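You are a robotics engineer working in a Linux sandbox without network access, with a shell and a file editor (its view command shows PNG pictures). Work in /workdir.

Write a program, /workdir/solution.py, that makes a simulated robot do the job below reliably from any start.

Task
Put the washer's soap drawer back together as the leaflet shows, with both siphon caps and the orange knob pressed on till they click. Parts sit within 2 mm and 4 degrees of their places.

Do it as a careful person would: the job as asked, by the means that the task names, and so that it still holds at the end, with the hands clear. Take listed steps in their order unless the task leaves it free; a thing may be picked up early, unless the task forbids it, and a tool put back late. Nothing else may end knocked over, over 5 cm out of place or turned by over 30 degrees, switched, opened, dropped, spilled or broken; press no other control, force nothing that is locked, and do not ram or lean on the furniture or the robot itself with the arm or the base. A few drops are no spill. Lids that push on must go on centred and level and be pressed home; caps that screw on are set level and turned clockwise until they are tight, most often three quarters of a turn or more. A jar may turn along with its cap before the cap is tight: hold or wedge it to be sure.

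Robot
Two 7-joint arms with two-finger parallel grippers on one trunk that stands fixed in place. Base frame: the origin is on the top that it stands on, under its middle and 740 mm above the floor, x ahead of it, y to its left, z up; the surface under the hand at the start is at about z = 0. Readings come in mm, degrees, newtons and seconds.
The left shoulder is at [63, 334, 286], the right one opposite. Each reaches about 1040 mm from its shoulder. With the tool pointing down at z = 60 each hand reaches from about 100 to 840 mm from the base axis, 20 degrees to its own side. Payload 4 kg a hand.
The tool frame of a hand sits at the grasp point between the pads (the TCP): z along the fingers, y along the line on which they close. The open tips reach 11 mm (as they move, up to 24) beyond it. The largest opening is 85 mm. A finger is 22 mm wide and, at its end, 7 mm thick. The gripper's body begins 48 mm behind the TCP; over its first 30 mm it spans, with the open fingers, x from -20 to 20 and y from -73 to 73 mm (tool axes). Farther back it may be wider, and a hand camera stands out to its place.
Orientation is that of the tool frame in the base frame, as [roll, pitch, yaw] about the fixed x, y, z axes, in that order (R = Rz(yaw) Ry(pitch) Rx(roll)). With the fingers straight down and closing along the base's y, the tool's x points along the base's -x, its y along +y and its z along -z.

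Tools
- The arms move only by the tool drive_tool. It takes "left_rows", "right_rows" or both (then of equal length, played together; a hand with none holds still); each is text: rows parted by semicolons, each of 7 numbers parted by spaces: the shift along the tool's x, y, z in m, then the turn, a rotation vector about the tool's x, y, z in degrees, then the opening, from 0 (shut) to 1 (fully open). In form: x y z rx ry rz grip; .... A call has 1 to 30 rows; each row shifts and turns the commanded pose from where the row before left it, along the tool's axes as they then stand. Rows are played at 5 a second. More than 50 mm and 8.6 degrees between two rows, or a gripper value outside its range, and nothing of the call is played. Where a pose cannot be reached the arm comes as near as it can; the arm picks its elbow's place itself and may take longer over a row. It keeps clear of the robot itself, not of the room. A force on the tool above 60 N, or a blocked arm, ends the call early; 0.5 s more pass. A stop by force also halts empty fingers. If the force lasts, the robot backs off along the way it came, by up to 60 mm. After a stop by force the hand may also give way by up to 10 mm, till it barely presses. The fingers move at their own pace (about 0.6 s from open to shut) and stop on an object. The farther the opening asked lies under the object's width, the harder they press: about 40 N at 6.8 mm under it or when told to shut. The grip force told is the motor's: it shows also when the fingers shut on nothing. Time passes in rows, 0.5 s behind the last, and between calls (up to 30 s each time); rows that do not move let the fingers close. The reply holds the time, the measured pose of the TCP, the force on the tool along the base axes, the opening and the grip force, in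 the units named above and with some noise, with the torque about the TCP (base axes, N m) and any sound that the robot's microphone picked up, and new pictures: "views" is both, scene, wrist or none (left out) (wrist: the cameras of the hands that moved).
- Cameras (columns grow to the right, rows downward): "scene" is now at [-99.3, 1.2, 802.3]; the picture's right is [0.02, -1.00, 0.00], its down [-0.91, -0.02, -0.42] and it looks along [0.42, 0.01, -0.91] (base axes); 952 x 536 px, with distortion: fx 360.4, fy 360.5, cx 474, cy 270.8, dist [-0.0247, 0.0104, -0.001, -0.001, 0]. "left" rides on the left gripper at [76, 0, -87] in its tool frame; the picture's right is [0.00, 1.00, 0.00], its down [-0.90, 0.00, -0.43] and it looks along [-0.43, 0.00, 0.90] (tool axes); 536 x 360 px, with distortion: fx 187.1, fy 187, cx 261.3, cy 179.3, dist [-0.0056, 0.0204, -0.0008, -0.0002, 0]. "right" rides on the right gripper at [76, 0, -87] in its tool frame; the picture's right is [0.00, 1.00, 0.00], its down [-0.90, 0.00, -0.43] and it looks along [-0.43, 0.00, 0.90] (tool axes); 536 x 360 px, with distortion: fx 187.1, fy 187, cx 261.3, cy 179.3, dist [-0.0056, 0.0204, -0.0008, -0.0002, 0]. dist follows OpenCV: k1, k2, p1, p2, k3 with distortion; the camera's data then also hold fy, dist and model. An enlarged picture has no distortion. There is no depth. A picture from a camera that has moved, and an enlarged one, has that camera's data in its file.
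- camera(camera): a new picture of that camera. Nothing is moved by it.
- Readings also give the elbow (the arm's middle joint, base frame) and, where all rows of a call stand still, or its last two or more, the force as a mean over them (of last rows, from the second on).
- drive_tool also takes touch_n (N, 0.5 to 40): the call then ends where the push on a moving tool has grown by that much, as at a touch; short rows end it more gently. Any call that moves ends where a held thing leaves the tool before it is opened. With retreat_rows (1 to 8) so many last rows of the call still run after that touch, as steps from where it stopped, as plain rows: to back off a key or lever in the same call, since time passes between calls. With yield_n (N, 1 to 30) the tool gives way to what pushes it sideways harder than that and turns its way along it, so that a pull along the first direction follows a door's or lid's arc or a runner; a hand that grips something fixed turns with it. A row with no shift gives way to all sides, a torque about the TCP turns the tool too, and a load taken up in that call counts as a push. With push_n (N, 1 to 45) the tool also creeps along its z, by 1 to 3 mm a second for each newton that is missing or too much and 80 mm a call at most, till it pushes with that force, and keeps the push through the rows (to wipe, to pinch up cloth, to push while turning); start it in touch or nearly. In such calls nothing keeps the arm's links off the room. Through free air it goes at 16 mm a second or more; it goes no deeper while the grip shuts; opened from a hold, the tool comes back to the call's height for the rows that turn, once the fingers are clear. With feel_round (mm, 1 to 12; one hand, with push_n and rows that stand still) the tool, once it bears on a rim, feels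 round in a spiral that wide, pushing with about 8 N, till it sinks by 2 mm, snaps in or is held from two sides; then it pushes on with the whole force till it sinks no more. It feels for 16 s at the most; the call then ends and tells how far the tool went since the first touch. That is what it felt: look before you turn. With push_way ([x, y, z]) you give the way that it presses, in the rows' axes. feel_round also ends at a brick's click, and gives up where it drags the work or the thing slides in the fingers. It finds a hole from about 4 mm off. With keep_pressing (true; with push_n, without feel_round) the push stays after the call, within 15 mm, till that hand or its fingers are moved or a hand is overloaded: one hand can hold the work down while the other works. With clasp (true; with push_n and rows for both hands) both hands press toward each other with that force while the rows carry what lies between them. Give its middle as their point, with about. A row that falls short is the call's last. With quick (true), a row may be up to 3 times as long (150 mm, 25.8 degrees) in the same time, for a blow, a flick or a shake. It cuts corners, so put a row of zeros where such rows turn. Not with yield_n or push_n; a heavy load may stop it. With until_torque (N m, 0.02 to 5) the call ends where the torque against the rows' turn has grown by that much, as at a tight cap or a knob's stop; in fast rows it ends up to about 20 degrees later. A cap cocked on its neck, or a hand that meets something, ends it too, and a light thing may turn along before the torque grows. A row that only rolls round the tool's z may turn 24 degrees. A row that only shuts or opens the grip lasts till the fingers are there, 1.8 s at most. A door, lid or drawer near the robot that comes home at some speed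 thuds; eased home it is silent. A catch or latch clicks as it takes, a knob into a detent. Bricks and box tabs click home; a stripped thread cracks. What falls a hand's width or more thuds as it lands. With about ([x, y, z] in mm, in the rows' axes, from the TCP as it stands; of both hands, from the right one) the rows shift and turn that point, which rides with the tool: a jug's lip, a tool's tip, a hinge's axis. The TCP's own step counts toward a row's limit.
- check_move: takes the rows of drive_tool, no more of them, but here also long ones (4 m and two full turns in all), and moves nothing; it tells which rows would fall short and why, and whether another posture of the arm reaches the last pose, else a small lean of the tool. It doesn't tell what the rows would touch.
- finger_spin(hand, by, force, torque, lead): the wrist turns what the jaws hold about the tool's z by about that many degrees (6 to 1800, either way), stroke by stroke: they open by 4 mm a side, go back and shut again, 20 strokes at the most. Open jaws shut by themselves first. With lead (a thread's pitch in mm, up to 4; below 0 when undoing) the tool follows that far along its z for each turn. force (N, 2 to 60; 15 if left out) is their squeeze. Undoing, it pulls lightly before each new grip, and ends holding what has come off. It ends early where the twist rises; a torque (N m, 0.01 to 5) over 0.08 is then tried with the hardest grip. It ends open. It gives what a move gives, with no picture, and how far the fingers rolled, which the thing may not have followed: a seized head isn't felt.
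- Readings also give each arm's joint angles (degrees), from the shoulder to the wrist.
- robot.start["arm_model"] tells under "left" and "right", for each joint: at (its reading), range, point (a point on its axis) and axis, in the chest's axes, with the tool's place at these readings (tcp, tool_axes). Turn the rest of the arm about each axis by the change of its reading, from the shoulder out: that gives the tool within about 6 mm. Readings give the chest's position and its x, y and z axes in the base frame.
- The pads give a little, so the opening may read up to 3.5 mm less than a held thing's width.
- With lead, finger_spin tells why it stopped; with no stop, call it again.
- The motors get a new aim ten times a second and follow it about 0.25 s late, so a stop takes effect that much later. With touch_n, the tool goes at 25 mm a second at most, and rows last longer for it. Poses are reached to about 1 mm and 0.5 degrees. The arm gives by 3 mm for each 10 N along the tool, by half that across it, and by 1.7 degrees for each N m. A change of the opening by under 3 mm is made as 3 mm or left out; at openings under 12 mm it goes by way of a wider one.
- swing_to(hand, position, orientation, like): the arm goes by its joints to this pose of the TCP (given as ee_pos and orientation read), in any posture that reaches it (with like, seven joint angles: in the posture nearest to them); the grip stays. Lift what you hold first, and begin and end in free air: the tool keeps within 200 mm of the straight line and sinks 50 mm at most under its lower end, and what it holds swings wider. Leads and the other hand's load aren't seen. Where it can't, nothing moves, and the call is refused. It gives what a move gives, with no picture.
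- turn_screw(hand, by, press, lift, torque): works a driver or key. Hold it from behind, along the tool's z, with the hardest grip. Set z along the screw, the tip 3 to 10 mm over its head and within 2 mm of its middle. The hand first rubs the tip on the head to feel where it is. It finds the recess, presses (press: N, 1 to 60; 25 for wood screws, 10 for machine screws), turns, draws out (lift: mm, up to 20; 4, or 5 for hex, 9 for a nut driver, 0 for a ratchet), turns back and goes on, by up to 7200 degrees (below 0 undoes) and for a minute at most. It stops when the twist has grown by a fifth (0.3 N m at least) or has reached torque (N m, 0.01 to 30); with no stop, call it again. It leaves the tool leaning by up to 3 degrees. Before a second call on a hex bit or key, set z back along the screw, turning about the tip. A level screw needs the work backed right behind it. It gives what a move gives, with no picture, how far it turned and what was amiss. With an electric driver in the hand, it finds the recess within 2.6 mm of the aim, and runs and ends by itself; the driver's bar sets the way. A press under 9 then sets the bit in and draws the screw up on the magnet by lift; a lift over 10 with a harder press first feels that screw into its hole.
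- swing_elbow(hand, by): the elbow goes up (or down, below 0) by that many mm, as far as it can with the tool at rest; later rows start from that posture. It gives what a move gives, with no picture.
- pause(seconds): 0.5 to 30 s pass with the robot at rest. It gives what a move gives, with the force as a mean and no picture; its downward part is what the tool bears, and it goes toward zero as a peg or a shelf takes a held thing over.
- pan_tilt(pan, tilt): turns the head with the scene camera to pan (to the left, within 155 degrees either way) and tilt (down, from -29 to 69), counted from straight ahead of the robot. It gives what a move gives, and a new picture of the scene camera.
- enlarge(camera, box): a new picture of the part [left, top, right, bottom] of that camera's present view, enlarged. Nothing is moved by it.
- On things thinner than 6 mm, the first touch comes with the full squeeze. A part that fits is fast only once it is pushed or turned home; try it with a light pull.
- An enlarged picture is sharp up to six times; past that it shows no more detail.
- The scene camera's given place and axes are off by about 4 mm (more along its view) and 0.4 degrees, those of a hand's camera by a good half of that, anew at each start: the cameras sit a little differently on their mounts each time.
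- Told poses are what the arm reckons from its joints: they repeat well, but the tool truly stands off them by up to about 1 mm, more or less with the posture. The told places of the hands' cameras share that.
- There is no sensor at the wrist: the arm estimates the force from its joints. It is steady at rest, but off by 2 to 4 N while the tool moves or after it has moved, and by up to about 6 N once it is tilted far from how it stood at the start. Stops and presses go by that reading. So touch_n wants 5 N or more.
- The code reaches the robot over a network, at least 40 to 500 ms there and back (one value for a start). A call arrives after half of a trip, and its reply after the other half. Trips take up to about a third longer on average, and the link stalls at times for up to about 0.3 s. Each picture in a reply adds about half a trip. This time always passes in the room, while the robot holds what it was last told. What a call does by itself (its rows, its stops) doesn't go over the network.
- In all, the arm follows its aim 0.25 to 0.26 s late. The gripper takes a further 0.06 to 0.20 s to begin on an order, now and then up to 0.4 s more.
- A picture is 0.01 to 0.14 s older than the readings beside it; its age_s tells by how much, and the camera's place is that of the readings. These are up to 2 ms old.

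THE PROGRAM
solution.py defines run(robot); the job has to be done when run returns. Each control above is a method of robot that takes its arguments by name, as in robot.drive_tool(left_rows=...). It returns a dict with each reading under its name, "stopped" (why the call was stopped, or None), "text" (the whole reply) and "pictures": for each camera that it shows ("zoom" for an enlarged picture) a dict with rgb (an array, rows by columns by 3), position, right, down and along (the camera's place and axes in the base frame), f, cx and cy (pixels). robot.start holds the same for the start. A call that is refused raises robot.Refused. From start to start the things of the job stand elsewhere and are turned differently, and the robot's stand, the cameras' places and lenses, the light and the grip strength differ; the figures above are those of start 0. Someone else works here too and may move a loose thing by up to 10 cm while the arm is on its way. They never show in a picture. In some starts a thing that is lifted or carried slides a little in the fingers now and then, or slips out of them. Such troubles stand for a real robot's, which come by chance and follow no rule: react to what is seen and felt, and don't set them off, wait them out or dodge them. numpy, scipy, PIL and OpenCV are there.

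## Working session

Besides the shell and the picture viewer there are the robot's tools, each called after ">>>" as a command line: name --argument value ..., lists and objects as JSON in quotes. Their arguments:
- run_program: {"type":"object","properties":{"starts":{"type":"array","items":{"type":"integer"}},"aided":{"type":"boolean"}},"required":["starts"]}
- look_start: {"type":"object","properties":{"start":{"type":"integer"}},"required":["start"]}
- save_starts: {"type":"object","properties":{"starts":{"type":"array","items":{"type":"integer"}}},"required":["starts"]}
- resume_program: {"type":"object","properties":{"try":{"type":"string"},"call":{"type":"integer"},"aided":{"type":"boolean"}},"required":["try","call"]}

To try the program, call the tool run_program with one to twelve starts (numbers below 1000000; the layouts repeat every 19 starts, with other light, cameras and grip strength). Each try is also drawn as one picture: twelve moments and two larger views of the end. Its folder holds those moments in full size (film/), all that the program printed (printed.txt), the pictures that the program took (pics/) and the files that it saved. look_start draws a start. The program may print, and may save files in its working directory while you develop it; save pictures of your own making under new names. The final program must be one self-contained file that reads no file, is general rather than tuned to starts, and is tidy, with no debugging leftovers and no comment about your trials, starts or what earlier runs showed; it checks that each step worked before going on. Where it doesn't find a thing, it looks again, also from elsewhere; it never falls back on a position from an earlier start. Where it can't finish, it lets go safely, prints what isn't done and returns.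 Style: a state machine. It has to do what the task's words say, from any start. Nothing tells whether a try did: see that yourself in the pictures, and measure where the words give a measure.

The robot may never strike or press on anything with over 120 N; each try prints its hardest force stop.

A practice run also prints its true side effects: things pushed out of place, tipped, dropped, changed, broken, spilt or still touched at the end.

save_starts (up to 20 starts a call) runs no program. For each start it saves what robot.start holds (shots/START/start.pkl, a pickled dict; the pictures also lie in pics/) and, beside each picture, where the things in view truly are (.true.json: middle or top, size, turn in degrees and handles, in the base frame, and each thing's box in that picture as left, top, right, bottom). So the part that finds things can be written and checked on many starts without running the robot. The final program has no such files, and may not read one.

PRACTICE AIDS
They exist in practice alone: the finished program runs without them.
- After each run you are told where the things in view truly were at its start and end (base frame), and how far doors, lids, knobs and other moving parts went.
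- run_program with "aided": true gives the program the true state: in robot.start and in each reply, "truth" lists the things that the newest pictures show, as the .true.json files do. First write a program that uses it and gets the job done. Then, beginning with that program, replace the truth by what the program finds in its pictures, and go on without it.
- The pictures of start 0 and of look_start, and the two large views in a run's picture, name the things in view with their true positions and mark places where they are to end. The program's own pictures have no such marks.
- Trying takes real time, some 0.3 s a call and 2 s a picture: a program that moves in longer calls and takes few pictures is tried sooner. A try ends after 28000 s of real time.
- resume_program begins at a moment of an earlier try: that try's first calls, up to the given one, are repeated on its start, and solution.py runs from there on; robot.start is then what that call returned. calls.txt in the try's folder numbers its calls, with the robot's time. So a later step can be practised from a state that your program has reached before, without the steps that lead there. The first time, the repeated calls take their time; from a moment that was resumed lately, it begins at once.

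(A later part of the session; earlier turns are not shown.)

```bash
cd /workdir; cat src/p6_search.py
```

```text
# ---------------------------------------------------------- finding things

def ramp(value, start, end):
    return np.clip((value - start) / (end - start), 0, 1)


def colour_map(picture, colour, white):
    """How much each pixel looks like a colour, from 0 to 1; `white` is the tub's colour."""
    rgb = picture.blurred(0.7) / np.float32(white)
    hue, saturation, value = cv2.split(cv2.cvtColor(rgb, cv2.COLOR_RGB2HSV))
    bands = {"blue": (195, 235, 0.3), "yellow": (45, 66, 0.42), "orange": (10, 38, 0.58),
             "green": (90, 146, 0.36), "mat": (135, 195, 0.13)}
    if colour in bands:
        low, high, least = bands[colour]
        return (ramp(np.minimum(hue - low, high - hue), -3, 3) * ramp(saturation, least - 0.04, least + 0.04)
                * ramp(value, 0.06, 0.14))
    red, green, blue = cv2.split(rgb / np.maximum(value, 0.01)[..., None])
    warmest = np.clip(0.10 + 0.4 * (1 - value), 0.10, 0.24) if colour == "white" else 0.12
    return (ramp(red - blue, warmest + 0.03, warmest - 0.03) * ramp(green - red, 0.2, 0.12)
            * ramp(saturation, 0.34, 0.26) * ramp(value, 0.14, 0.24))


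def paint(picture, solids, size=None, gain=1.0, origin=0.0):
    """The pixels that these solids cover, in the picture or in a scaled cut of it."""
    mask = np.zeros(size or (picture.height, picture.width), np.uint8)
    ahead = (solids.corners - picture.eye) @ picture.T[:3, 2] > 20
    for pixels, seen in zip((picture.project(solids.corners) - origin) * gain, ahead):
        if seen.sum() > 2:
            cv2.fillConvexPoly(mask, cv2.convexHull(np.rint(pixels[seen] * 8).astype(np.int32)), 1, shift=3)
    return mask


def grown(mask, pixels):
    return cv2.dilate(mask, cv2.getStructuringElement(cv2.MORPH_ELLIPSE, (2 * pixels + 1,) * 2))


def find_board(picture):
    """The tub's rough pose from the board's green mat, or None."""
    step = 4.0
    x, y = np.meshgrid(np.arange(0, 760, step), np.arange(-640, 640, step), indexing="ij")
    pixels = picture.project(np.stack([x, y, np.full_like(x, BOARD_TOP)], -1))
    white = np.percentile(picture.rgb.reshape(-1, 3), 97, axis=0)
    mat = (sample(colour_map(picture, "mat", white), pixels) > 0.5) & picture.holds(pixels)
    labels = ndimage.label(ndimage.binary_opening(mat, iterations=2))[0]
    sizes = np.bincount(labels.ravel(), minlength=3)[1:]
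    patches = np.isin(labels, 1 + np.flatnonzero(sizes * step ** 2 > 4000))
    if not patches.any():
        return None
    centre, sides, angle = cv2.minAreaRect(np.c_[x[patches], y[patches]].astype(np.float32))
    if abs(max(sides) - 711) > 50 or abs(min(sides) - 271) > 50:
        return None
    yaw = (angle + (90 if sides[0] > sides[1] else 0) + 90) % 180 - 90
    return shift(*centre) @ turn(Z, yaw) @ shift(10)


class Search:
    """Looks for the outline of a part among the patches of its colour in one picture.

    `unsure` marks pixels that tell nothing, and `settle` sets a pose down on
    whatever lies under it.
    """

    def __init__(self, picture, part, likeness, unsure, settle):
        self.picture, self.part, self.settle = picture, part, settle
        self.field = np.where(unsure, 0, 2 * likeness - 1).astype(np.float32)
        self.length = float(np.linalg.norm(part.shape.high - part.shape.low))

    def guesses(self):
        """The poses that match best, best first."""
        matches = [match for pixel, box in self._patches() for match in self._match(pixel, box)]
        return self.part.distinct([T for score, T in sorted(matches, key=lambda m: -m[0]) if score > 0.25])[:6]

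    def _patches(self):
        mask = cv2.morphologyEx((self.field > 0).astype(np.uint8), cv2.MORPH_OPEN, np.ones((2, 2), np.uint8))
        _, _, stats, centres = cv2.connectedComponentsWithStats(mask)
        sides = np.sort(self.part.shape.high - self.part.shape.low)
        for index in 1 + np.argsort(-stats[1:, 4])[:5]:
            scale = self.picture.scale(self.picture.on_level(centres[index], 20)[0])
            if stats[index, 4] > 0.2 * sides[0] * sides[2] * scale ** 2:
                yield centres[index], stats[index, :4]

    def _placed(self, turned, pixel):
        """The part, turned so, with its middle on this pixel's ray."""
        middle, height = apply(turned, self.part.shape.middle), 20
        for _ in range(2):
            T = self.settle(self.part.shape, shift(*(self.picture.on_level(pixel, height)[0] - middle)) @ turned)
            height = apply(T, self.part.shape.middle)[2]
        return T

    def _template(self, T, gain):
        """Weights that favour the colour inside the outline and none just outside it."""
        solids = self.part.shape.solids.moved(T)
        pixels = self.picture.project(solids.corners.reshape(-1, 3))
        origin = pixels.min(0) - 4 / gain
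        width, height = np.minimum((pixels.max(0) - origin) * gain + 5, 300).astype(int)
        inside = paint(self.picture, solids, (height, width), gain, origin)
        ring = grown(inside, 3) - inside
        return (0.5 * inside / max(inside.sum(), 1) - 0.5 * ring / max(ring.sum(), 1)).astype(np.float32), origin

    def _cut(self, origin, size, gain):
        blurred = cv2.GaussianBlur(self.field, (0, 0), max(0.4 / gain, 0.3))
        return cv2.warpAffine(blurred, np.c_[np.eye(2), -origin] * gain, tuple(int(s) for s in size))

    def _gain(self, point):
        """The scale at which the part is about 90 pixels long, or 45 if it is small."""
        return (45 if self.part.round else 90) / (self.length * self.picture.scale(point))

    def _match(self, pixel, box):
        gain = self._gain(self.picture.on_level(pixel, 20)[0])
        origin = box[:2] - 70 / gain
        cut = self._cut(origin, box[2:] * gain + 140, gain)
        for rest in self.part.rests:
            upright_round = self.part.round and rest[2, 2] > 0.9
            for yaw in (0,) if upright_round else np.arange(0, 180, 15) if self.part.round else np.arange(0, 360, 7.5):
                turned = turn(Z, yaw) @ rest
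                template, corner = self._template(self._placed(turned, pixel), gain)
                if np.all(np.array(template.shape) <= cut.shape):
                    _, score, _, at = cv2.minMaxLoc(cv2.matchTemplate(cut, template, cv2.TM_CCORR))
                    yield score, self._placed(turned, pixel + origin + np.array(at) / gain - corner)

    def agreement(self, T):
        """How well the part's outline at this pose agrees with its colour, up to 1."""
        gain = 1.5 * self._gain(apply(T, self.part.shape.middle))
        template, origin = self._template(T, gain)
        return float(np.sum(template * self._cut(origin, template.shape[::-1], gain)))


class Clues:
    """What one picture tells of a part in an unknown pose: its colour, and edges that nothing else explains.

    `known` lists the other things as (shape, pose), and `solids` is all that may hide the part.
    Edges count for little on the `printed` pixels.
    """

    BINS = 8

    def __init__(self, picture, field, known, solids, printed, spot):
        self.picture, scale = picture, picture.scale(spot)
        self.weights = np.where(grown(printed, round(6 * scale)), 0.5, 2).astype(np.float16)
        self.field = cv2.blur(grown(field, max(1, round(scale))), (int(3 * scale) + 1,) * 2)
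        rows, columns = np.mgrid[1:picture.height + 3:3, 1:picture.width + 3:3]
        ground = picture.on_level(np.c_[columns.ravel(), rows.ravel()], 0)
        shares = np.concatenate([solids.blocked(strip, picture.eye) for strip in np.array_split(ground, 12)])
        self.heights = shares.reshape(rows.shape) * picture.eye[2]
        self.distances = self._edge_distances(self._explained(known, solids, scale), scale)

    def _explained(self, known, solids, scale):
        """The pixels along the edges of the known things."""
        picture = self.picture
        explained = np.zeros((picture.height, picture.width), np.uint8)
        for shape, T in known:
            points, tangents = shape.outline(apply(invert(T), picture.eye))
            shown = ~solids.hide(apply(T, points), picture.eye, -0.6)
            ends = [picture.project(apply(T, points + s * 0.5 * shape.spacing * tangents)[shown]) for s in SIDES]
            strokes = np.rint(np.stack(ends, 1).clip(-1e4, 1e4)).astype(np.int32)
            cv2.polylines(explained, strokes, False, 1, int(2.5 * scale) + 1)
        return explained > 0

    def _edge_distances(self, explained, scale):
        """For each bearing, how far each pixel lies from an unexplained edge that runs that way."""
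        slopes = np.stack([cv2.Sobel(self.picture.blurred(1.0), cv2.CV_32F, *order) for order in ((1, 0), (0, 1))])
        dx, dy = np.take_along_axis(slopes, np.hypot(*slopes).argmax(2)[None, ..., None], 3)[..., 0]
        edges = (cv2.Canny(dx.astype(np.int16), dy.astype(np.int16), 14, 28, L2gradient=True) > 0) & ~explained
        bearing = np.arctan2(dx, -dy) * self.BINS / np.pi
        distances = np.empty((self.BINS, *edges.shape), np.float16)
        for i in range(self.BINS):
            others = ~edges | (np.abs((bearing - i + self.BINS / 2) % self.BINS - self.BINS / 2) > 1)
            distances[i] = np.minimum(cv2.distanceTransform(others.astype(np.uint8), cv2.DIST_L2, 3) / scale, 200)
        return distances

    def rate(self, points, tangents, faces, reach):
        """A score for each row of edge points: for colour under them, and for an edge within `reach`."""
        picture = self.picture
        pixels = picture.project(points)
        along = picture.project(points + tangents) - pixels
        inside = picture.holds(pixels)
        u, v = np.moveaxis(np.rint(pixels * inside[..., None]).astype(int), -1, 0)
        shown = inside & (points[..., 2] > self.heights[v // 3, u // 3] - 3)
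        facing = np.max([np.einsum("...i,...i", face, picture.eye - points) for face in faces], 0) > 0
        bins = np.rint(np.arctan2(along[..., 1], along[..., 0]) * self.BINS / np.pi).astype(int) % self.BINS
        edge = 1 / (1 + (self.distances[bins, v, u].astype(np.float32) / reach) ** 2) - 0.3
        return np.mean(shown * (self.field[v, u] + self.weights[v, u] * facing * edge), -1)


def hunt(part, clues, spot, seeds):
    """Poses of a part that may lie anyhow near a spot, the likeliest first.

    Many random poses compete, and each is improved by trying turns about its own edge points.
    """
    shape, random = part.shape, np.random.default_rng()
    chosen = slice(None, None, len(shape.points) // 70)
    local = np.stack([a[chosen] for a in (shape.points, shape.tangents, shape.faces_a, shape.faces_b)])
    levers = np.sqrt(np.sum(part.size ** 2) - part.size ** 2) / 3

    def rate(R, t, reach):
        scores = []
        for batch in np.array_split(np.arange(len(R)), len(R) // 500 + 1):
            points, tangents, *faces = (local[:, None] @ R[batch].swapaxes(1, 2)).astype(np.float32)
            scores.append(sum(c.rate(points + t[batch, None], tangents, faces, reach) for c in clues))
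        return np.concatenate(scores)

    R = Rotation.random(24000, random_state=random).as_matrix()
    scatter = random.uniform(0.2, 1, (len(R), 1)) * (20 + part.size.max() / 6)
    t = spot + scatter * random.normal(size=(len(R), 3)) - R @ shape.middle
    kept = np.argsort(-rate(R, t, 7))[:640]
    R, t = np.vstack([R[kept], *[T[None, :3, :3] for T in seeds]]), np.vstack([t[kept], *[T[:3, 3] for T in seeds]])
    for reach, survivors in ((6, 320), (4.5, 160), (3.5, 80), (2.5, 60), (1.8, 40), (1.2, 40)):
        for _ in range(8):
            count = len(R)
            sizes = reach * np.exp(random.uniform(-2, 1, (count, 8, 1))) * (np.arange(8) > 0)[:, None]
            turns = random.normal(size=(count, 8, 3)) * (random.random((count, 8, 3)) < 0.6) * sizes / levers
            shifts = random.normal(size=(count, 8, 3)) * (random.random((count, 8, 3)) < 0.4) * sizes
            pivots = random.choice(local[0], (count, 8))[..., None]
            tried_R = R[:, None] @ Rotation.from_rotvec(turns.reshape(-1, 3)).as_matrix().reshape(count, 8, 3, 3)
            tried_t = t[:, None] + (R[:, None] @ (pivots + shifts[..., None]) - tried_R @ pivots)[..., 0]
            scores = rate(tried_R.reshape(-1, 3, 3), tried_t.reshape(-1, 3), reach).reshape(count, 8)
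            R, t = (a[np.arange(count), scores.argmax(1)] for a in (tried_R, tried_t))
        order = np.argsort(-scores.max(1))
        axes = R[..., 2] if part.round else np.c_[R[..., 0], R[..., 2]]
        kinds = np.rint(np.c_[(t + R @ shape.middle) / 12, 2.5 * axes])[order]
        kept = order[np.sort(np.unique(kinds, axis=0, return_index=True)[1])[:survivors]]
        R, t = R[kept], t[kept]
    return part.distinct([pose(*both) for both in zip(t, R)])
```

```bash
cd /workdir; cat src/pa_job.py
```

```text
# -------------------------------------------------------------------- the job

TOUCH = 8.0
SINK = 2.5
SQUEEZE = 8.0
PRESSES = (25.0, 35.0, 45.0)
NUDGES = ((0, 0), (-0.6, 0), (0.6, 0), (0, 0.8), (0, -0.8), (-1.2, 0), (1.2, 0))
SLIDES_PER_TAKE = 5
SETBACKS_PER_PART = 10


def bearing_of(direction):
    return float(np.degrees(np.arctan2(direction[1], direction[0])))


class Job:
    """The state machine. Each state is a method that returns the next one, or None at the end.

    survey -> next_step -> locate -> inspect [-> search] -> choose -> take [-> hand_over] -> carry
    -> align -> insert [-> back_out -> align] -> release [-> press] -> check -> next_step ... -> review

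    A setback in any state leads to recover, which frees the hands and takes the part up again
    from locate; too many of them lead to give_up.
    """

    def __init__(self, robot):
        self.bench = Bench(robot)
        self.troubles = (Setback, robot.Refused, ValueError, cv2.error)
        self.setbacks = collections.Counter()
        self.first_looks = {}
        self.part = self.arm = self.grip = self.target = None
        self.misses = self.slides = 0

    def run(self):
        state = self.survey
        while state:
            for arm in self.bench.arms:
                arm.whim = 1.5 * max(self.setbacks[self.part] - 1, 0)
            try:
                state = state()
            except self.troubles as setback:
                print(f"{self.part.name if self.part else 'drawer'}: {setback}")
                self.setbacks[self.part] += 1
                state = self.recover if self.setbacks[self.part] < SETBACKS_PER_PART else self.give_up

    # -- helpers

    def park(self, *arms):
        for arm in arms or self.bench.arms:
            arm.swing(arm.rest, self.bench.obstacles(arm))

    def move(self, arm, posture):
        """Swings an arm to a posture, once the other one, if it is idle, is out of the way."""
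        other = self.bench.other(arm)
        if not other.load:
            self.park(other)
        arm.swing(posture, self.bench.obstacles(arm))

    def go_round(self, arms, points, bearings, zeniths, reach, screens=NOTHING):
        """Points a hand's camera at these points from each bearing in turn, and yields its arm."""
        for bearing in bearings:
            sights = [slanting(bearing + aside, zenith) for zenith in zeniths for aside in (15, -15, 45, -45)]
            view = plan_view(self.bench, arms, points, sights, reach, screens + MAST)
            if view:
                self.move(view.arm, view.posture)
                yield view.arm

    def tool_at(self, height):
        """The tool's pose that holds the part this far above its seat."""
        return raised(self.target, height) @ invert(self.arm.held)

    def height(self):
        """How far the held part is above its seat."""
        return (self.arm.T @ self.arm.held)[2, 3] - self.target[2, 3]

    def refit(self, arm):
        """Corrects where the part lies by the camera of the hand that is about to take it."""
        bench, part = self.bench, self.part
        picture = bench.close_up(arm, part.corners())
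        fit = Fit(part.shape, part.T, [picture], (1.5, 1.5, 0.3, 0.1, 0.1, 0.3), 4, bench.screens(part))
        if fit.count > 40 and fit.support < 0.42:
            raise Setback("it has been moved")
        part.T = fit.T

    def close_on(self, arm, grip):
        """Brings the open fingers round the part, by eye and then by feel, and shuts them.

        Fingertips that have to reach down to the ground are made to bear on it lightly.
        """
        part, opening = self.part, arm.asked
        above = backed(part.T @ grip.entry, 42)
        free = arm.drive(above, 4, touch_n=TOUCH)
        if free:
            self.refit(arm)
            G = part.T @ grip.entry
            arm.trim(backed(G, 42), [Z * 20], 0.7)
            sink = SINK * (self.bench.clearance(gripper(round(grip.width)), G) < 2)
            free = arm.drive(raised(G, -sink), 3, touch_n=TOUCH) or distance(arm.T, G)[0] < 3
        if free:
            arm.fingers(grip.width - SQUEEZE if grip.width > 30 else 0)
        if not free or not grip.fits(arm.opening):
            arm.fingers(opening)
            arm.drive(backed(above, STANDOFF - 42), 6)
            raise Setback("the fingers missed it" if free else "the fingers met something")
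        held = grip.skew @ invert(arm.T) @ part.T
        arm.load, arm.held = part, shift(y=-apply(held, grip.T[:3, 3])[1]) @ held
        self.arm, self.grip = arm, grip

    def fit_load(self, pictures, drift):
        """Measures how the part sits between the fingers. Tells whether it has slid there."""
        arm, part = self.arm, self.part
        before, pads, screens = arm.T @ arm.held, arm.T @ shift(z=14), self.bench.screens(part)
        fit = Fit(part.shape, before, pictures, (2, 0.7, 2, 0.7, 3, 0.7), 5, screens, pads, drift)
        if fit.support < 0.7:
            turned = [pads @ turn(Y, angle) @ invert(pads) @ before for angle in range(-90, 91, 15)]
            wide = [Fit(part.shape, T, pictures, (9, 0.7, 9, 0.7, 8, 0.7), 18, screens, pads, drift) for T in turned]
            fit = max(wide + [fit], key=lambda fit: fit.evidence)
        if fit.support < 0.45:
            raise Setback("it does not show in the fingers")
        part.T, arm.held = fit.T, invert(arm.T) @ fit.T
        slid = np.any(np.greater(part.apart(invert(self.grip.T), arm.held), (4, 7)))
        if slid:
            self.grip = Grip(invert(arm.held), self.grip.width, 0, self.grip.placing)
            self.slides += 1
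            if self.slides > SLIDES_PER_TAKE:
                raise Setback("it keeps sliding in the fingers")
        return slid

    def tub_pictures(self, arms, part=None):
        """Pictures of the tub, or of a part in or over it, with the cameras' poses set right by the tub."""
        bench, pictures = self.bench, []
        points = apply(bench.tub, [(x, y, 40) for x in (-130, 110) for y in (-90, 90)])
        for arm in arms:
            views = [bench.close_up(arm, np.vstack([points, part.corners()]) if part else points)]
            if part and part.size.max() < 150:
                views.append(bench.close_up(arm, part.corners()))
            pictures += bench.anchor(views, part)[-1:]
        return pictures

    def shows_in_place(self, part, pictures):
        """Whether the pictures show the part in its place; None if too little of it is in sight."""
        fit = Fit(part.shape, part.T, pictures, (1.5, 1.5, 2.5, 1.5, 1.5, 1.5), 5, self.bench.screens(part), drift=0.2)
        return None if fit.count < 80 else fit.support > 0.45 and self.bench.sits(part, fit.T)

    # -- states: finding

    def survey(self):
        """Finds the board, and learns how the three cameras sit on their mounts."""
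        bench = self.bench
        self.park()
        for pan, tilt in ((0, 62), (0, 69), (20, 55), (-20, 55)):
            rough = find_board(bench.turn_head(pan, tilt))
            fit = None if rough is None else Fit(STATION, rough, [bench.head], (10, 10, 6, 0.4, 0.4, 2), 20)
            if fit and fit.support > 0.4:
                break
        else:
            raise Setback("the board does not show")
        bench.tub = shift(*fit.T[:2, 3]) @ turn(Z, yaw_of(fit.T))
        pictures = [bench.overview()]
        bench.find_leaflet(pictures[0])
        centre = apply(bench.tub, [(0, 0, 40)])
        for arm in bench.arms:
            bearings = bearing_of(centre[0] - arm.chain.shoulder) + np.array([90, 180, 270])
            pictures += [bench.close_up(arm, centre, 145) for _ in self.go_round([arm], centre, bearings, [20], 270)]
        if len({picture.camera for picture in pictures}) < 3:
            raise Setback("a hand's camera does not get over the tub")
        bench.mounts, bench.tub = calibrate(STATION, bench.tub, pictures)
        for picture in pictures:
            bench.learn_white(picture)
        return self.next_step

    def next_step(self):
        self.part = next((part for part in self.bench.parts if not part.placed), None)
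        return self.locate if self.part else self.review

    def locate(self):
        """Finds the loose parts with the head's camera."""
        self.park()
        self.first_looks.setdefault(self.part, self.bench.look_round())
        return self.inspect if self.part.guesses else self.search

    def inspect(self):
        """Measures the part and its near neighbours from two sides."""
        bench, part = self.bench, self.part
        points = thinned(apply(part.T, part.shape.points), 10)
        near = [p for p in bench.parts if not p.placed and p.guesses and p.solids().gaps(points).min() < 45]
        pictures = {p: [bench.close_up(None, p.corners())] for p in near}
        if part.round:
            across = part.T[:3, 2] if abs(part.T[2, 2]) < 0.8 else X
        else:
            across = np.cross(Z, part.T[:3, np.argmax(part.size)])
        bearings, reach = bearing_of(across) + np.array([0, 180]), 185 + part.size.max() / 5
        for arm in self.go_round(bench.arms, points, bearings, (38, 22), reach, bench.screens(part)):
            for p in near:
                pictures[p].append(bench.close_up(arm, p.corners()))
            if part.shape is LONG:
                pictures[part].append(bench.close_up(arm, part.middle(), 48))
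        fits = {p: bench.measure(p, p.guesses, pictures[p]) for p in near}
        for p, fit in fits.items():
            if fit.convinces(0.5):
                bench.note(p, fit.T)
        return self.choose if fits[part].convinces(0.7) else self.search

    def search(self):
        """Looks from three sides, wherever something of it may show, for a part that does not lie as expected."""
        bench, part = self.bench, self.part
        seeds = [T for T in (part.T, part.lost_at) if T is not None]
        part.lose(part.lost_at)
        self.park()
        coloured = bench.spots(part, bench.overview(), self.first_looks[part])
        last_known = [apply(bench.settle(part.shape, T), part.shape.middle) + 20 * Z for T in seeds]
        spots = [spot for spot in coloured if any(np.linalg.norm(spot - other) < 150 for other in last_known)]
        spots += last_known + coloured + [spot for arm in bench.arms for spot in bench.spots(part, bench.overview(arm))]
        tried, half = [], 30 + part.size.max() / 2
        for spot in spots:
            if len(tried) == 4 or any(np.linalg.norm(spot - other) < 0.6 * half for other in tried):
                continue
            tried.append(spot)
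            points = spot + 15 * np.vstack([np.eye(3), -np.eye(3)])
            arms = self.go_round(bench.arms, points, (0, 120, 240), (25, 14), 190 + half, bench.screens(part))
            pictures = [bench.close_up(arm, spot, half) for arm in itertools.chain([None], arms)]
            clues = [bench.clues(part, picture, spot) for picture in pictures]
            fit = bench.measure(part, hunt(part, clues, spot, seeds + [bench.seat(part)]), pictures)
            if fit.convinces(0.58):
                bench.note(part, fit.T)
                return self.choose
        raise Setback("it does not show")

    # -- states: fetching

    def choose(self):
        """Goes to the part to take it, unless it has fallen into its place."""
        bench, part = self.bench, self.part
        for arm in bench.arms:
            arm.clicked = False
        if bench.sits(part, part.T):
            self.target = bench.seat(part)
            return self.reach_over if part.round else self.check
        pick = plan_pick(bench, part)
        if not pick:
            raise Setback("there is no room for the fingers")
        self.arm, self.grip = pick.arm, pick.grip
        part.tried.append(part.T @ pick.grip.entry)
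        self.arm.fingers(pick.opening)
        self.move(pick.arm, pick.posture)
        self.refit(pick.arm)
        return self.take

    def take(self):
        arm = self.arm
        self.close_on(arm, self.grip)
        self.part.snapped, self.slides = False, 0
        start = arm.T
        arm.drive(raised(start, 16), 3)
        arm.drive(raised(start, LIFT), 10)
        if any(each.popped for each in self.bench.arms):
            return self.doubt_caps
        return self.carry if self.grip.placing else self.hand_over

    def hand_over(self):
        """Passes a part that did not stand upright to the other hand, which takes it by its top."""
        bench, part = self.bench, self.part
        giver, giving, taker = self.arm, self.grip, bench.other(self.arm)
        self.park(taker)
        plan = plan_hand_over(bench, giver, part, giving, {})
        if not plan:
            return self.set_down
        self.move(giver, plan.giving)
        part.T = giver.T @ giver.held
        if self.fit_load([bench.close_up(giver, part.corners(), 25)], 0):
            return self.hand_over
        taker.fingers(plan.grip.opening(12))
        self.move(taker, plan.taking)
        if self.fit_load([bench.close_up(arm, part.corners(), 20) for arm in bench.arms], 1.0):
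            return self.hand_over
        self.close_on(taker, plan.grip)
        giver.load = None
        giver.fingers(giving.opening(10))
        giver.drive(backed(giver.T, STANDOFF), 8)
        return self.carry

    def carry(self):
        """Brings the part over its seat, and the other hand's camera beside it."""
        bench, part, arm = self.bench, self.part, self.arm
        place = plan_place(bench, arm, part, arm.held, self.grip)
        if not place:
            return self.set_down
        self.target, self.misses = place.T, 0
        self.move(arm, place.posture)
        arm.drive(self.tool_at(part.travel + 30), 8)
        part.T = arm.T @ arm.held
        points = thinned(apply(raised(self.target, part.travel + HOVER), part.shape.points), 10)
        bearings = sorted(range(0, 360, 30), key=lambda a: abs(slanting(a, 90) @ arm.T[:3, 0]))[:10]
        sights = [slanting(a, zenith) for a in bearings for zenith in (58, 70)]
        screens = arm.shape().solids.moved(self.tool_at(part.travel + HOVER)) + bench.screens(part)
        sweep = sum((arm.shape().solids.moved(self.tool_at(h)) for h in (0, part.travel + STANDOFF)), NOTHING)
        view = plan_view(bench, [bench.other(arm)], points, sights, 270, screens, sweep)
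        if view:
            self.move(view.arm, view.posture)
        return self.align

    # -- states: fitting

    def align(self):
        """Lines the part up just over its guides."""
        bench, arm, part = self.bench, self.arm, self.part
        for _ in range(5):
            arm.fingers(0)
            part.T = arm.T @ arm.held
            if self.fit_load(self.tub_pictures([*bench.arms, None], part), 0.2):
                seated = self.tool_at(0)
                if distance(arm.T, seated)[1] > 8 or room(self.grip.opening(8), [seated], bench.things(part)) < 1:
                    arm.drive(raised(arm.T, STANDOFF), 8)
                    return self.carry
            goal = shift(*NUDGES[self.misses]) @ self.tool_at(part.travel + HOVER)
            feet = apply(arm.held, [(x, y, 0) for x in (part.shape.low[0], part.shape.high[0])
                                    for y in (part.shape.low[1], part.shape.high[1])])
            close = np.linalg.norm(apply(arm.T, feet) - apply(goal, feet), axis=1).max() < 2.5
            if not close and not arm.drive(goal, 4, touch_n=TOUCH):
                raise Setback("it met something above its place")
            arm.trim(goal, feet)
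            if close:
                return self.insert
        raise Setback("it does not come to rest over its place")

    def insert(self):
        """Lowers the part by feel."""
        arm, part = self.arm, self.part
        arm.drive(raised(arm.T, -self.height() - 5), 1.5, touch_n=TOUCH)
        return self.release if self.height() < (part.travel - 4 if part.round else 3) else self.back_out

    def back_out(self):
        self.arm.drive(raised(self.arm.T, self.part.travel + HOVER - self.height()), 3)
        self.misses += 1
        if self.misses == len(NUDGES):
            raise Setback("it does not go into its place")
        return self.align

    def release(self):
        arm, part = self.arm, self.part
        part.T, arm.load = raised(self.target, max(self.height(), 0) if part.round else 0), None
        arm.fingers(self.grip.opening(8))
        arm.drive(backed(arm.T, 35), 4)
        arm.drive(raised(arm.T, STANDOFF - 35), 10)
        part.snapped = arm.clicked
        return self.press if part.round and not part.snapped else self.check

    def reach_over(self):
        """Brings a hand over a cap or the knob that sits loose on its post."""
        bench, part = self.bench, self.part
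        tips = Grip(pose(Z * (part.size[2] + tip_reach(0)), DOWN[:3, :3]), 0, 0, True)
        place = next(reachable(bench, [plan_place(bench, arm, part, invert(tips.T), tips) for arm in bench.arms]), None)
        if not place:
            raise Setback("no hand reaches its post")
        self.arm = place.arm
        self.move(place.arm, place.posture)
        return self.press

    def press(self):
        """Presses a cap or the knob on with the shut fingertips, harder each time, till it clicks."""
        arm, part = self.arm, self.part
        upright = Rotation.align_vectors([-Z], [arm.T[:3, 2]])[0].as_matrix() @ arm.T[:3, :3]
        home = pose(apply(self.target, Z * (part.size[2] + tip_reach(0))), upright)
        above = raised(home, part.T[2, 3] - self.target[2, 3] + HOVER)
        arm.fingers(0)
        arm.drive(above, 8)
        arm.trim(above, [Z * 24], 0.8)
        arm.drive(raised(home, -7), 1.5, touch_n=TOUCH)
        for force in PRESSES if arm.T[2, 3] > home[2, 3] - 3 else ():
            if not arm.clicked:
                arm.press(force)
        arm.drive(raised(arm.T, STANDOFF), 8)
        part.snapped |= arm.clicked
        if not part.snapped:
            raise Setback("it does not click")
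        part.T = self.target
        return self.check

    def check(self):
        """Measures whether the part sits in its place."""
        if not self.shows_in_place(self.part, self.tub_pictures([*self.bench.arms, None], self.part)):
            raise Setback("it does not sit in its place")
        self.part.T, self.part.placed = self.target, True
        return self.next_step

    def review(self):
        """Looks the finished drawer over from both sides and from the head."""
        bench = self.bench
        arms = self.go_round(bench.arms, apply(bench.tub, [(0, 0, 50)]), (90, 270), (25, 15), 280)
        pictures = self.tub_pictures(arms)
        self.park()
        pictures += self.tub_pictures([None])
        for part in bench.parts:
            if self.shows_in_place(part, pictures) is False:
                self.part, part.placed = part, False
                raise Setback("it has left its place")
        print("The soap drawer is together.")

    # -- states: setbacks

    def doubt_caps(self):
        """A pop was heard: the caps and the knob that lie open are to be pressed on again before going on."""
        bench = self.bench
        for arm in bench.arms:
            arm.popped = False
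        for part in bench.parts:
            if part.round and part.placed:
                over = apply(part.T, [Z * (part.size[2] + 5)])
                part.placed = bench.things(part).gaps(over)[0] < 0
        return self.set_down

    def set_down(self):
        """Lays the part on a free spot, to take it anew."""
        self.lay_down(self.arm)
        raise Setback("laid down to be taken anew")

    def lay_down(self, arm):
        place = plan_set_down(self.bench, arm)
        if not place:
            raise Setback("there is no free spot")
        self.move(arm, place.posture)
        self.lower(arm, place.T)

    def lower(self, arm, T):
        """Lowers what the arm holds by feel toward this pose, and lets it go."""
        G = T @ invert(arm.held)
        if arm.drive(raised(G, 25), 5, touch_n=TOUCH):
            arm.drive(raised(G, -8), 1.5, touch_n=TOUCH)
        part, arm.load = arm.load, None
        part.T, part.tumbled = T, True
        arm.fingers(min(arm.opening + 14, 85))
        arm.drive(backed(arm.T, 40), 5)
        arm.drive(raised(arm.T, LIFT - 40), 10)

    def clear_hands(self):
        """Lifts both hands clear and lays down what they still hold."""
        for arm in self.bench.arms:
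            if arm.T[2, 3] < 140:
                arm.drive(raised(arm.T, 150 - arm.T[2, 3]), 5)
        for arm in self.bench.arms:
            if arm.load:
                self.lay_down(arm)

    def recover(self):
        self.clear_hands()
        return self.next_step if self.bench.white else self.survey

    def let_go(self):
        """Lowers what a hand could lay down nowhere else, right where it is."""
        for arm in self.bench.arms:
            if arm.load:
                self.lower(arm, self.bench.settle(arm.load.shape, arm.T @ arm.held))

    def give_up(self):
        for step in (self.clear_hands, self.let_go, self.park):
            try:
                step()
            except self.troubles as trouble:
                print(trouble)
        missing = [part.name for part in self.bench.parts if not part.placed]
        print("Not done:", ", ".join(missing) or "the last look over the drawer")


def run(robot):
    Job(robot).run()
```

```bash
cd /workdir; cat src/debug.py; cat runs/021_start209/printed.txt | head -30; sed -n '1,22p;340,362p' runs/021_start209/calls.txt | cut -c1-150; cat util.py
```

```text
# ======================= DEV ONLY =======================
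import time, pickle, traceback, sys
np.set_printoptions(precision=2,suppress=True,linewidth=200)
_log=open('log.txt','w');_all=open('all.txt','w');_now=[0.0,0];_t0=time.time()
def log(*a):
    _log.write('%6.1f #%d '%(_now[0],_now[1])+' '.join(str(x) for x in a)+'\n');_log.flush()
def vec(T): return np.r_[T[:3,3],spin_vector(T[:3,:3])]
def overlay(pic,shape,T,hidden):
    im=pic.rgb.copy()
    pts=apply(T,shape.outline(apply(invert(T),pic.eye))[0])
    pts=pts[~(hidden.hide(pts,pic.eye)|pic.cover.hide(pts,pic.eye,1.))]
    for u in pic.project(pts):
        if abs(u).max()<1e4: cv2.circle(im,tuple(np.rint(u*8).astype(int).tolist()),5,(255,0,0),-1,cv2.LINE_AA,3)
    return cv2.resize(im,(536,int(536*im.shape[0]/im.shape[1])),interpolation=cv2.INTER_AREA)
def dump(tag,fit,extra=None):
    name='d%04d_%s'%(_now[1],tag.replace(' ','_'))
    ims=[overlay(p,fit.shape,shift(*np.c_[p.T[:3,:2],unit(apply(fit.T,fit.shape.middle)-p.eye)]@fit.change[6+3*i:9+3*i])@fit.T,fit.hidden_by) for i,p in enumerate(fit.pictures)]
    M=np.zeros((358,536*len(ims),3),np.uint8)
    for i,im in enumerate(ims): M[:im.shape[0],536*i:536*i+536]=im[:358]
    cv2.imwrite(name+'.jpg',M[:,:,::-1],[1,92])
    ps=[dict(p.__dict__,cover=(p.cover.planes,p.cover.corners)) for p in fit.pictures]
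    pickle.dump(dict(pictures=ps,T=fit.T,first=fit.first,frame=fit.frame,spread=fit.spread,hidden=(fit.hidden_by.planes,fit.hidden_by.corners),extra=extra),open(name+'.pkl','wb'))
class Spy:
    def __init__(s,r): s.r=r;s.start=r.start;s.Refused=r.Refused;s.truth={}
    def __getattr__(s,n):
        f=getattr(s.r,n)
        def g(**k):
            try: r=f(**k)
            except s.r.Refused as e:
                log('   REFUSED',n,e,k);raise
            _now[0]=r.get('time_s',_now[0]);_now[1]+=1
            if 'left_ee_pos' in r and n!='enlarge': _all.write('#%d %.1f %s %s\n'%(_now[1],_now[0],n,{a:b for a,b in k.items() if a not in('position','orientation')} if n!='drive_tool' else list(k))+''.join('    %s %s %s q %s F %s w %s\n'%(h[0],r[h+'_ee_pos'],r[h+'_orientation'],r[h+'_joint angles'],r[h+'_force'],r[h+'_width']) for h in('left','right')));_all.flush()
            extra=[l for l in r['text'].split('\n') if any(w in l.lower() for w in ('leant','sound','heard','click','thud','short of','fell short'))]
            if r.get('stopped') or extra or 'push_n' in k:
                h='left' if 'left_rows' in k or k.get('hand')=='left' else 'right'
                log('   >',n,h,{a:b for a,b in k.items() if 'rows' not in a and a not in('position','orientation','like','hand')},str(r.get('stopped'))[:70],extra,'p',r[h+'_ee_pos'],'F',r[h+'_force'],'w',r[h+'_width'])
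            t=r.get('truth')
            if t:
                for x in (t['things'] if isinstance(t,dict) else t): s.truth[x['name']]=x
            return r
        return g
_fits=[]
_Fit=Fit.__init__
def _f(s,*a,**k):
    _Fit(s,*a,**k);_fits.append(s);del _fits[:-16]
Fit.__init__=_f
def wrap(cls,name,after):
    f=getattr(cls,name)
    def g(s,*a,**k):
        r=None
        try:
            r=f(s,*a,**k);return r
        finally: after(s,r,*a,**k)
    g.__name__=name
    setattr(cls,name,g)
def _measure(b,fit,part,guesses,pictures):
    if fit:
        log('   measure',part.name,'sup %.2f'%fit.support,[round(f.evidence) for f in _fits[-len(part.look_alikes(fit.T)):]],'mid',apply(fit.T,part.shape.middle),'rot',vec(fit.T)[3:],'drift',fit.change[6:].round(1));dump('measure '+part.name,fit,guesses)
wrap(Bench,'measure',_measure)
wrap(Bench,'anchor',lambda b,r,ps,part:log('   anchor',ps[0].camera,'sup %.2f n %d'%(_fits[-1].support,_fits[-1].count),_fits[-1].change[:6]))
def _load(j,r,ps,d):
    f=([x for x in _fits if x.T is j.part.T]+[max(_fits[-14:],key=lambda f:f.evidence)])[0]
    if f.shape is j.part.shape:
        log('   load sup %.2f n %d'%(f.support,f.count),'chg',f.change[:6],'drift',f.change[6:].round(1),'vs grip',vec(j.arm.held@j.grip.T),'w',j.arm.opening,'SLID' if r else '');dump('load '+j.part.name,f)
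wrap(Job,'fit_load',_load)
def _last(tag):
    def h(j,r,*a):
        f=_fits[-1]
        log('   '+tag,'sup %.2f n %d'%(f.support,f.count),'chg',f.change[:6],r if tag=='check' else '')
        if f.support<.7: dump(tag,f)
    return h
wrap(Job,'refit',_last('pre'));wrap(Job,'shows_in_place',_last('check'))
_pp=plan_pick
def plan_pick(b,p):
    t=time.process_time();k=_pp(b,p)
    if k: log('   pick',k.arm.name,'cost %.1f'%k.cost,'grip',vec(k.grip.T),k.grip.width,k.grip.placing,'skew',vec(k.grip.skew)[3:].round(),'open %.0f'%k.opening,'slant %.0f'%angle_between((p.T@k.grip.T)[:3,2],-Z),'cpu %.0f'%(time.process_time()-t))
    return k
_hunt=hunt
def hunt(part,clues,spot,seeds):
    g=_hunt(part,clues,spot,seeds);t=_J[0].bench.robot.truth.get(NAMES[part.name],{})
    log('   hunt spot',spot.round(),'truth',t.get('centre'),t.get('tilt'));snap(_J[0],'hunt',dict(spot=spot,seeds=seeds,truth=t));return g
_J=[None]
wrap(Job,'survey',lambda j,r:log('   tub',vec(j.bench.tub),{k:vec(v) for k,v in j.bench.mounts.items()}))
NAMES={'yellow siphon cap':'yellow siphon cap','blue siphon cap':'blue siphon cap','orange knob':'orange release knob','long divider':'long grey divider','green gate':'green liquid gate','short divider':'short white divider','softener cover':'blue softener cover','drawer front':'white drawer front'}
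def _at(j,r):
    out={}
    for p in j.bench.parts:
        t=j.bench.robot.truth.get(NAMES[p.name],{}).get('centre')
        if not p.placed and (p is j.part or p.T is None or t and np.linalg.norm(p.middle()-t)>9): out[p.name[:6]]=(None if p.T is None else p.middle().round().astype(int).tolist(),t)
    log('   at',out)
wrap(Job,'locate',_at)
def _off(j,r):
    if j.arm and j.arm.load: log('   off',vec(invert(j.target)@j.arm.T@j.arm.held),'yaw %.0f'%yaw_of(j.target))
wrap(Job,'align',_off);wrap(Job,'insert',_off);wrap(Job,'press',_off)
def snap(j,tag,extra=None):
    b=j.bench;ix=lambda p:None if p is None else b.parts.index(p)
    g=j.grip
    pickle.dump(dict(extra=extra,model={k:b.robot.start[k] for k in('arm_model','chest position')},tub=b.tub,leaflet=b.leaflet,mounts=b.mounts,white=b.white,part=ix(j.part),
        parts=[dict(T=p.T,guesses=p.guesses,placed=p.placed,tumbled=p.tumbled,lost_at=p.lost_at) for p in b.parts],
        arms=[dict(T=a.T,joints=a.joints,opening=a.opening,asked=a.asked,camera=a.camera,held=a.held,load=ix(a.load)) for a in b.arms],
        arm=None if j.arm is None else b.arms.index(j.arm),target=j.target,
        grip=g and (j.part.grips.index(g) if j.part and g in j.part.grips else (g.T,g.width,g.cost,g.placing))),open('s%04d_%s.pkl'%(_now[1],tag),'wb'))
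def _state(name):
    f=getattr(Job,name)
    def g(s):
        log(name.upper(),s.part.name if s.part else '');snap(s,name)
        try: return f(s)
        except Setback as e:
            log('!! SETBACK',e);snap(s,'x');raise
    setattr(Job,name,g)
for _n in 'survey locate inspect search choose take hand_over carry align insert back_out reach_over press release check doubt_caps set_down recover give_up review'.split():
    if hasattr(Job,_n): _state(_n)
_cfg={}
#CFG
def run(robot):
    try:
        job=_J[0]=Job(Spy(robot))
        if 'setup' in _cfg: _cfg['setup'](job)
        job.run()
    except Exception:
        log(traceback.format_exc());print(traceback.format_exc()[-600:])
    log('END real %.0f cpu %.0f'%(time.time()-_t0,time.process_time()),'mem',__import__('resource').getrusage(0).ru_maxrss//1000)
short divider: there is no room for the fingers
short divider: it does not show
short divider: it does not show
short divider: there is no room for the fingers
short divider: there is no room for the fingers
short divider: there is no room for the fingers
short divider: it does not show
short divider: there is no room for the fingers
short divider: it does not show
short divider: it has been moved
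Not done: short divider, softener cover, drawer front
1 4.5 s swing_to
2 8.9 s swing_to
3 13.3 s swing_to
4 17.8 s swing_to
5 19.2 s pan_tilt
6 19.9 s enlarge
7 23.0 s swing_to
8 25.1 s swing_to
9 25.4 s enlarge
10 27.6 s swing_to
11 27.9 s enlarge
12 31.4 s swing_to
13 31.7 s enlarge
14 36.2 s swing_to
15 39.5 s swing_to
16 39.7 s enlarge
17 42.6 s swing_to
18 42.8 s enlarge
19 46.7 s swing_to
20 46.9 s enlarge
21 53.3 s swing_to
22 53.6 s enlarge
340 649.7 s enlarge
341 650.2 s enlarge
342 650.6 s enlarge
343 651.1 s enlarge
344 651.5 s enlarge
345 654.7 s swing_to
346 658.7 s swing_to
347 658.9 s enlarge
348 665.7 s enlarge
349 666.1 s enlarge
350 666.6 s enlarge
351 667.0 s enlarge
352 670.6 s swing_to
353 673.5 s swing_to
354 673.8 s enlarge
355 677.1 s swing_to
356 680.0 s swing_to
357 683.0 s swing_to
358 683.3 s enlarge
359 686.4 s swing_to
360 686.6 s enlarge
361 697.1 s enlarge
362 700.2 s swing_to
import numpy as np, cv2, pickle, json, glob, os
def loadstart(s): return pickle.load(open(f'/workdir/shots/{s}/start.pkl','rb'))
def loadpic(path):
    path=path.replace('.png','').replace('.json','')
    d=json.load(open(path+'.json'))
    for k in ('position','right','down','along','dist'):
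        if k in d: d[k]=np.array(d[k],float)
    d['rgb']=cv2.imread(path+'.png')[:,:,::-1].copy()
    return d
def proj(p,X):
    d=np.asarray(X,float)-p['position']
    z=d@p['along']; x=(d@p['right'])/z; y=(d@p['down'])/z
    if 'dist' in p:
        k1,k2,p1,p2,k3=p['dist']; r2=x*x+y*y; f=1+k1*r2+k2*r2*r2+k3*r2**3
        x,y=x*f+2*p1*x*y+p2*(r2+2*x*x), y*f+p1*(r2+2*y*y)+2*p2*x*y
    return np.stack([p['cx']+p['f']*x,p['cy']+p.get('fy',p['f'])*y],-1)
def ray(p,uv):
    uv=np.asarray(uv,float)
    x=(uv[...,0]-p['cx'])/p['f']; y=(uv[...,1]-p['cy'])/p.get('fy',p['f'])
    if 'dist' in p:
        k1,k2,p1,p2,k3=p['dist']; x0,y0=x,y
        for _ in range(20):
            r2=x*x+y*y; f=1+k1*r2+k2*r2*r2+k3*r2**3
            x,y=(x0-2*p1*x*y-p2*(r2+2*x*x))/f,(y0-p1*(r2+2*y*y)-2*p2*x*y)/f
    d=x[...,None]*p['right']+y[...,None]*p['down']+p['along']
    return d/np.linalg.norm(d,axis=-1,keepdims=True)
def onz(p,uv,z):
    d=ray(p,uv); t=(z-p['position'][2])/d[...,2]
    return p['position']+d*t[...,None]
def ortho(p,z,x0,x1,y0,y1,res):
    xs=np.arange(x1,x0,-res); ys=np.arange(y1,y0,-res)
    X,Y=np.meshgrid(xs,ys,indexing='ij')
    uv=proj(p,np.stack([X,Y,np.full_like(X,z,dtype=float)],-1)).astype(np.float32)
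    return cv2.remap(p['rgb'],uv[...,0],uv[...,1],cv2.INTER_LINEAR)
def tri(ps,uvs):
    A=np.zeros((3,3));b=np.zeros(3)
    for p,uv in zip(ps,uvs):
        d=ray(p,uv);M=np.eye(3)-np.outer(d,d);A+=M;b+=M@p['position']
    X=np.linalg.solve(A,b)
    return X,[np.round(proj(p,X)-uv,1).tolist() for p,uv in zip(ps,uvs)]
def save(n,im): cv2.imwrite('/workdir/v/'+n+'.png',np.ascontiguousarray(im[:,:,::-1]) if im.ndim==3 else im)
def mosaic(ims,cols):
    h=max(i.shape[0] for i in ims);w=max(i.shape[1] for i in ims)
    rows=(len(ims)+cols-1)//cols
    M=np.zeros((rows*h,cols*w,3),np.uint8)
    for k,i in enumerate(ims):
        M[k//cols*h:k//cols*h+i.shape[0],k%cols*w:k%cols*w+i.shape[1]]=i
    return M
def P(run,n):
    return pickle.load(open(glob.glob(f'/workdir/runs/{run:03d}_*/')[0]+n+'.pkl','rb'))
def lab(im,t):
    im=np.ascontiguousarray(im).copy();cv2.putText(im,str(t),(5,20),0,0.6,(255,0,0),2);return im
def show(run,names,cols=2,name='a'):
    save(name,mosaic([lab(P(run,n)['rgb'],n) for n in names],cols))
from scipy import ndimage as ndi
def prof(p,a,b,thr=6,w=(0,0,0),off=(320,40,0)):
    a=np.array(a,float)+off;b=np.array(b,float)+off;n=int(np.linalg.norm(b-a)/0.05)
    X=np.linspace(a,b,n);v=0
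    for k in np.linspace(-1,1,7):
        uv=proj(p,X+k*np.array(w));v=v+np.stack([ndi.map_coordinates(p['rgb'][...,c].astype(float),[uv[:,1],uv[:,0]],order=3) for c in range(3)],1)/7
    px=np.linalg.norm(uv[-1]-uv[0])/n
    g=ndi.gaussian_filter1d(v,0.4/px,axis=0,order=1)/px;m=np.linalg.norm(g,axis=1)/1.73
    k=int(np.argmax(abs(b-a)))
    return ' '.join('%.1f(%+d)'%((X[i]-off)[k],m[i]*np.sign(g[i].sum())) for i in range(1,n-1) if m[i]>thr and m[i]>=m[i-1] and m[i]>m[i+1])
def rect(p,T,ua,va,ur,vr,res,fix=(0,0,0),grid=10):
    us=np.arange(ur[0],ur[1],res);vs=np.arange(vr[0],vr[1],res)
    U,V=np.meshgrid(us,vs);X=np.zeros(U.shape+(3,))+fix;X[...,ua]=U;X[...,va]=V
    uv=proj(p,X@T[:3,:3].T+T[:3,3]).astype(np.float32)
    im=cv2.remap(p['rgb'],uv[...,0],uv[...,1],cv2.INTER_CUBIC)
    im=(255*(im/255.)**0.7).astype(np.uint8);o=im.copy()
    for u in range(int(np.ceil(ur[0]/grid)*grid),int(ur[1]),grid):
        x=int(round((u-ur[0])/res));cv2.line(o,(x,0),(x,len(vs)),(255,0,0),1)
    for v in range(int(np.ceil(vr[0]/grid)*grid),int(vr[1]),grid):
        y=int(round((v-vr[0])/res));cv2.line(o,(0,y),(len(us),y),(255,0,0),1)
    im=cv2.addWeighted(im,.7,o,.3,0)
    for u in range(int(np.ceil(ur[0]/grid/2)*grid*2),int(ur[1]),grid*2):cv2.putText(im,str(u),(int((u-ur[0])/res)-10,12),0,.4,(255,0,0),1)
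    for v in range(int(np.ceil(vr[0]/grid/2)*grid*2),int(vr[1]),grid*2):cv2.putText(im,str(v),(0,int((v-vr[0])/res)+4),0,.4,(255,0,0),1)
    return im
```

View /workdir/runs/021_start209/pics/347_zoom.png

```text
The path /workdir/runs/021_start209/pics/347_zoom.png does not exist. Please provide a valid path.
```

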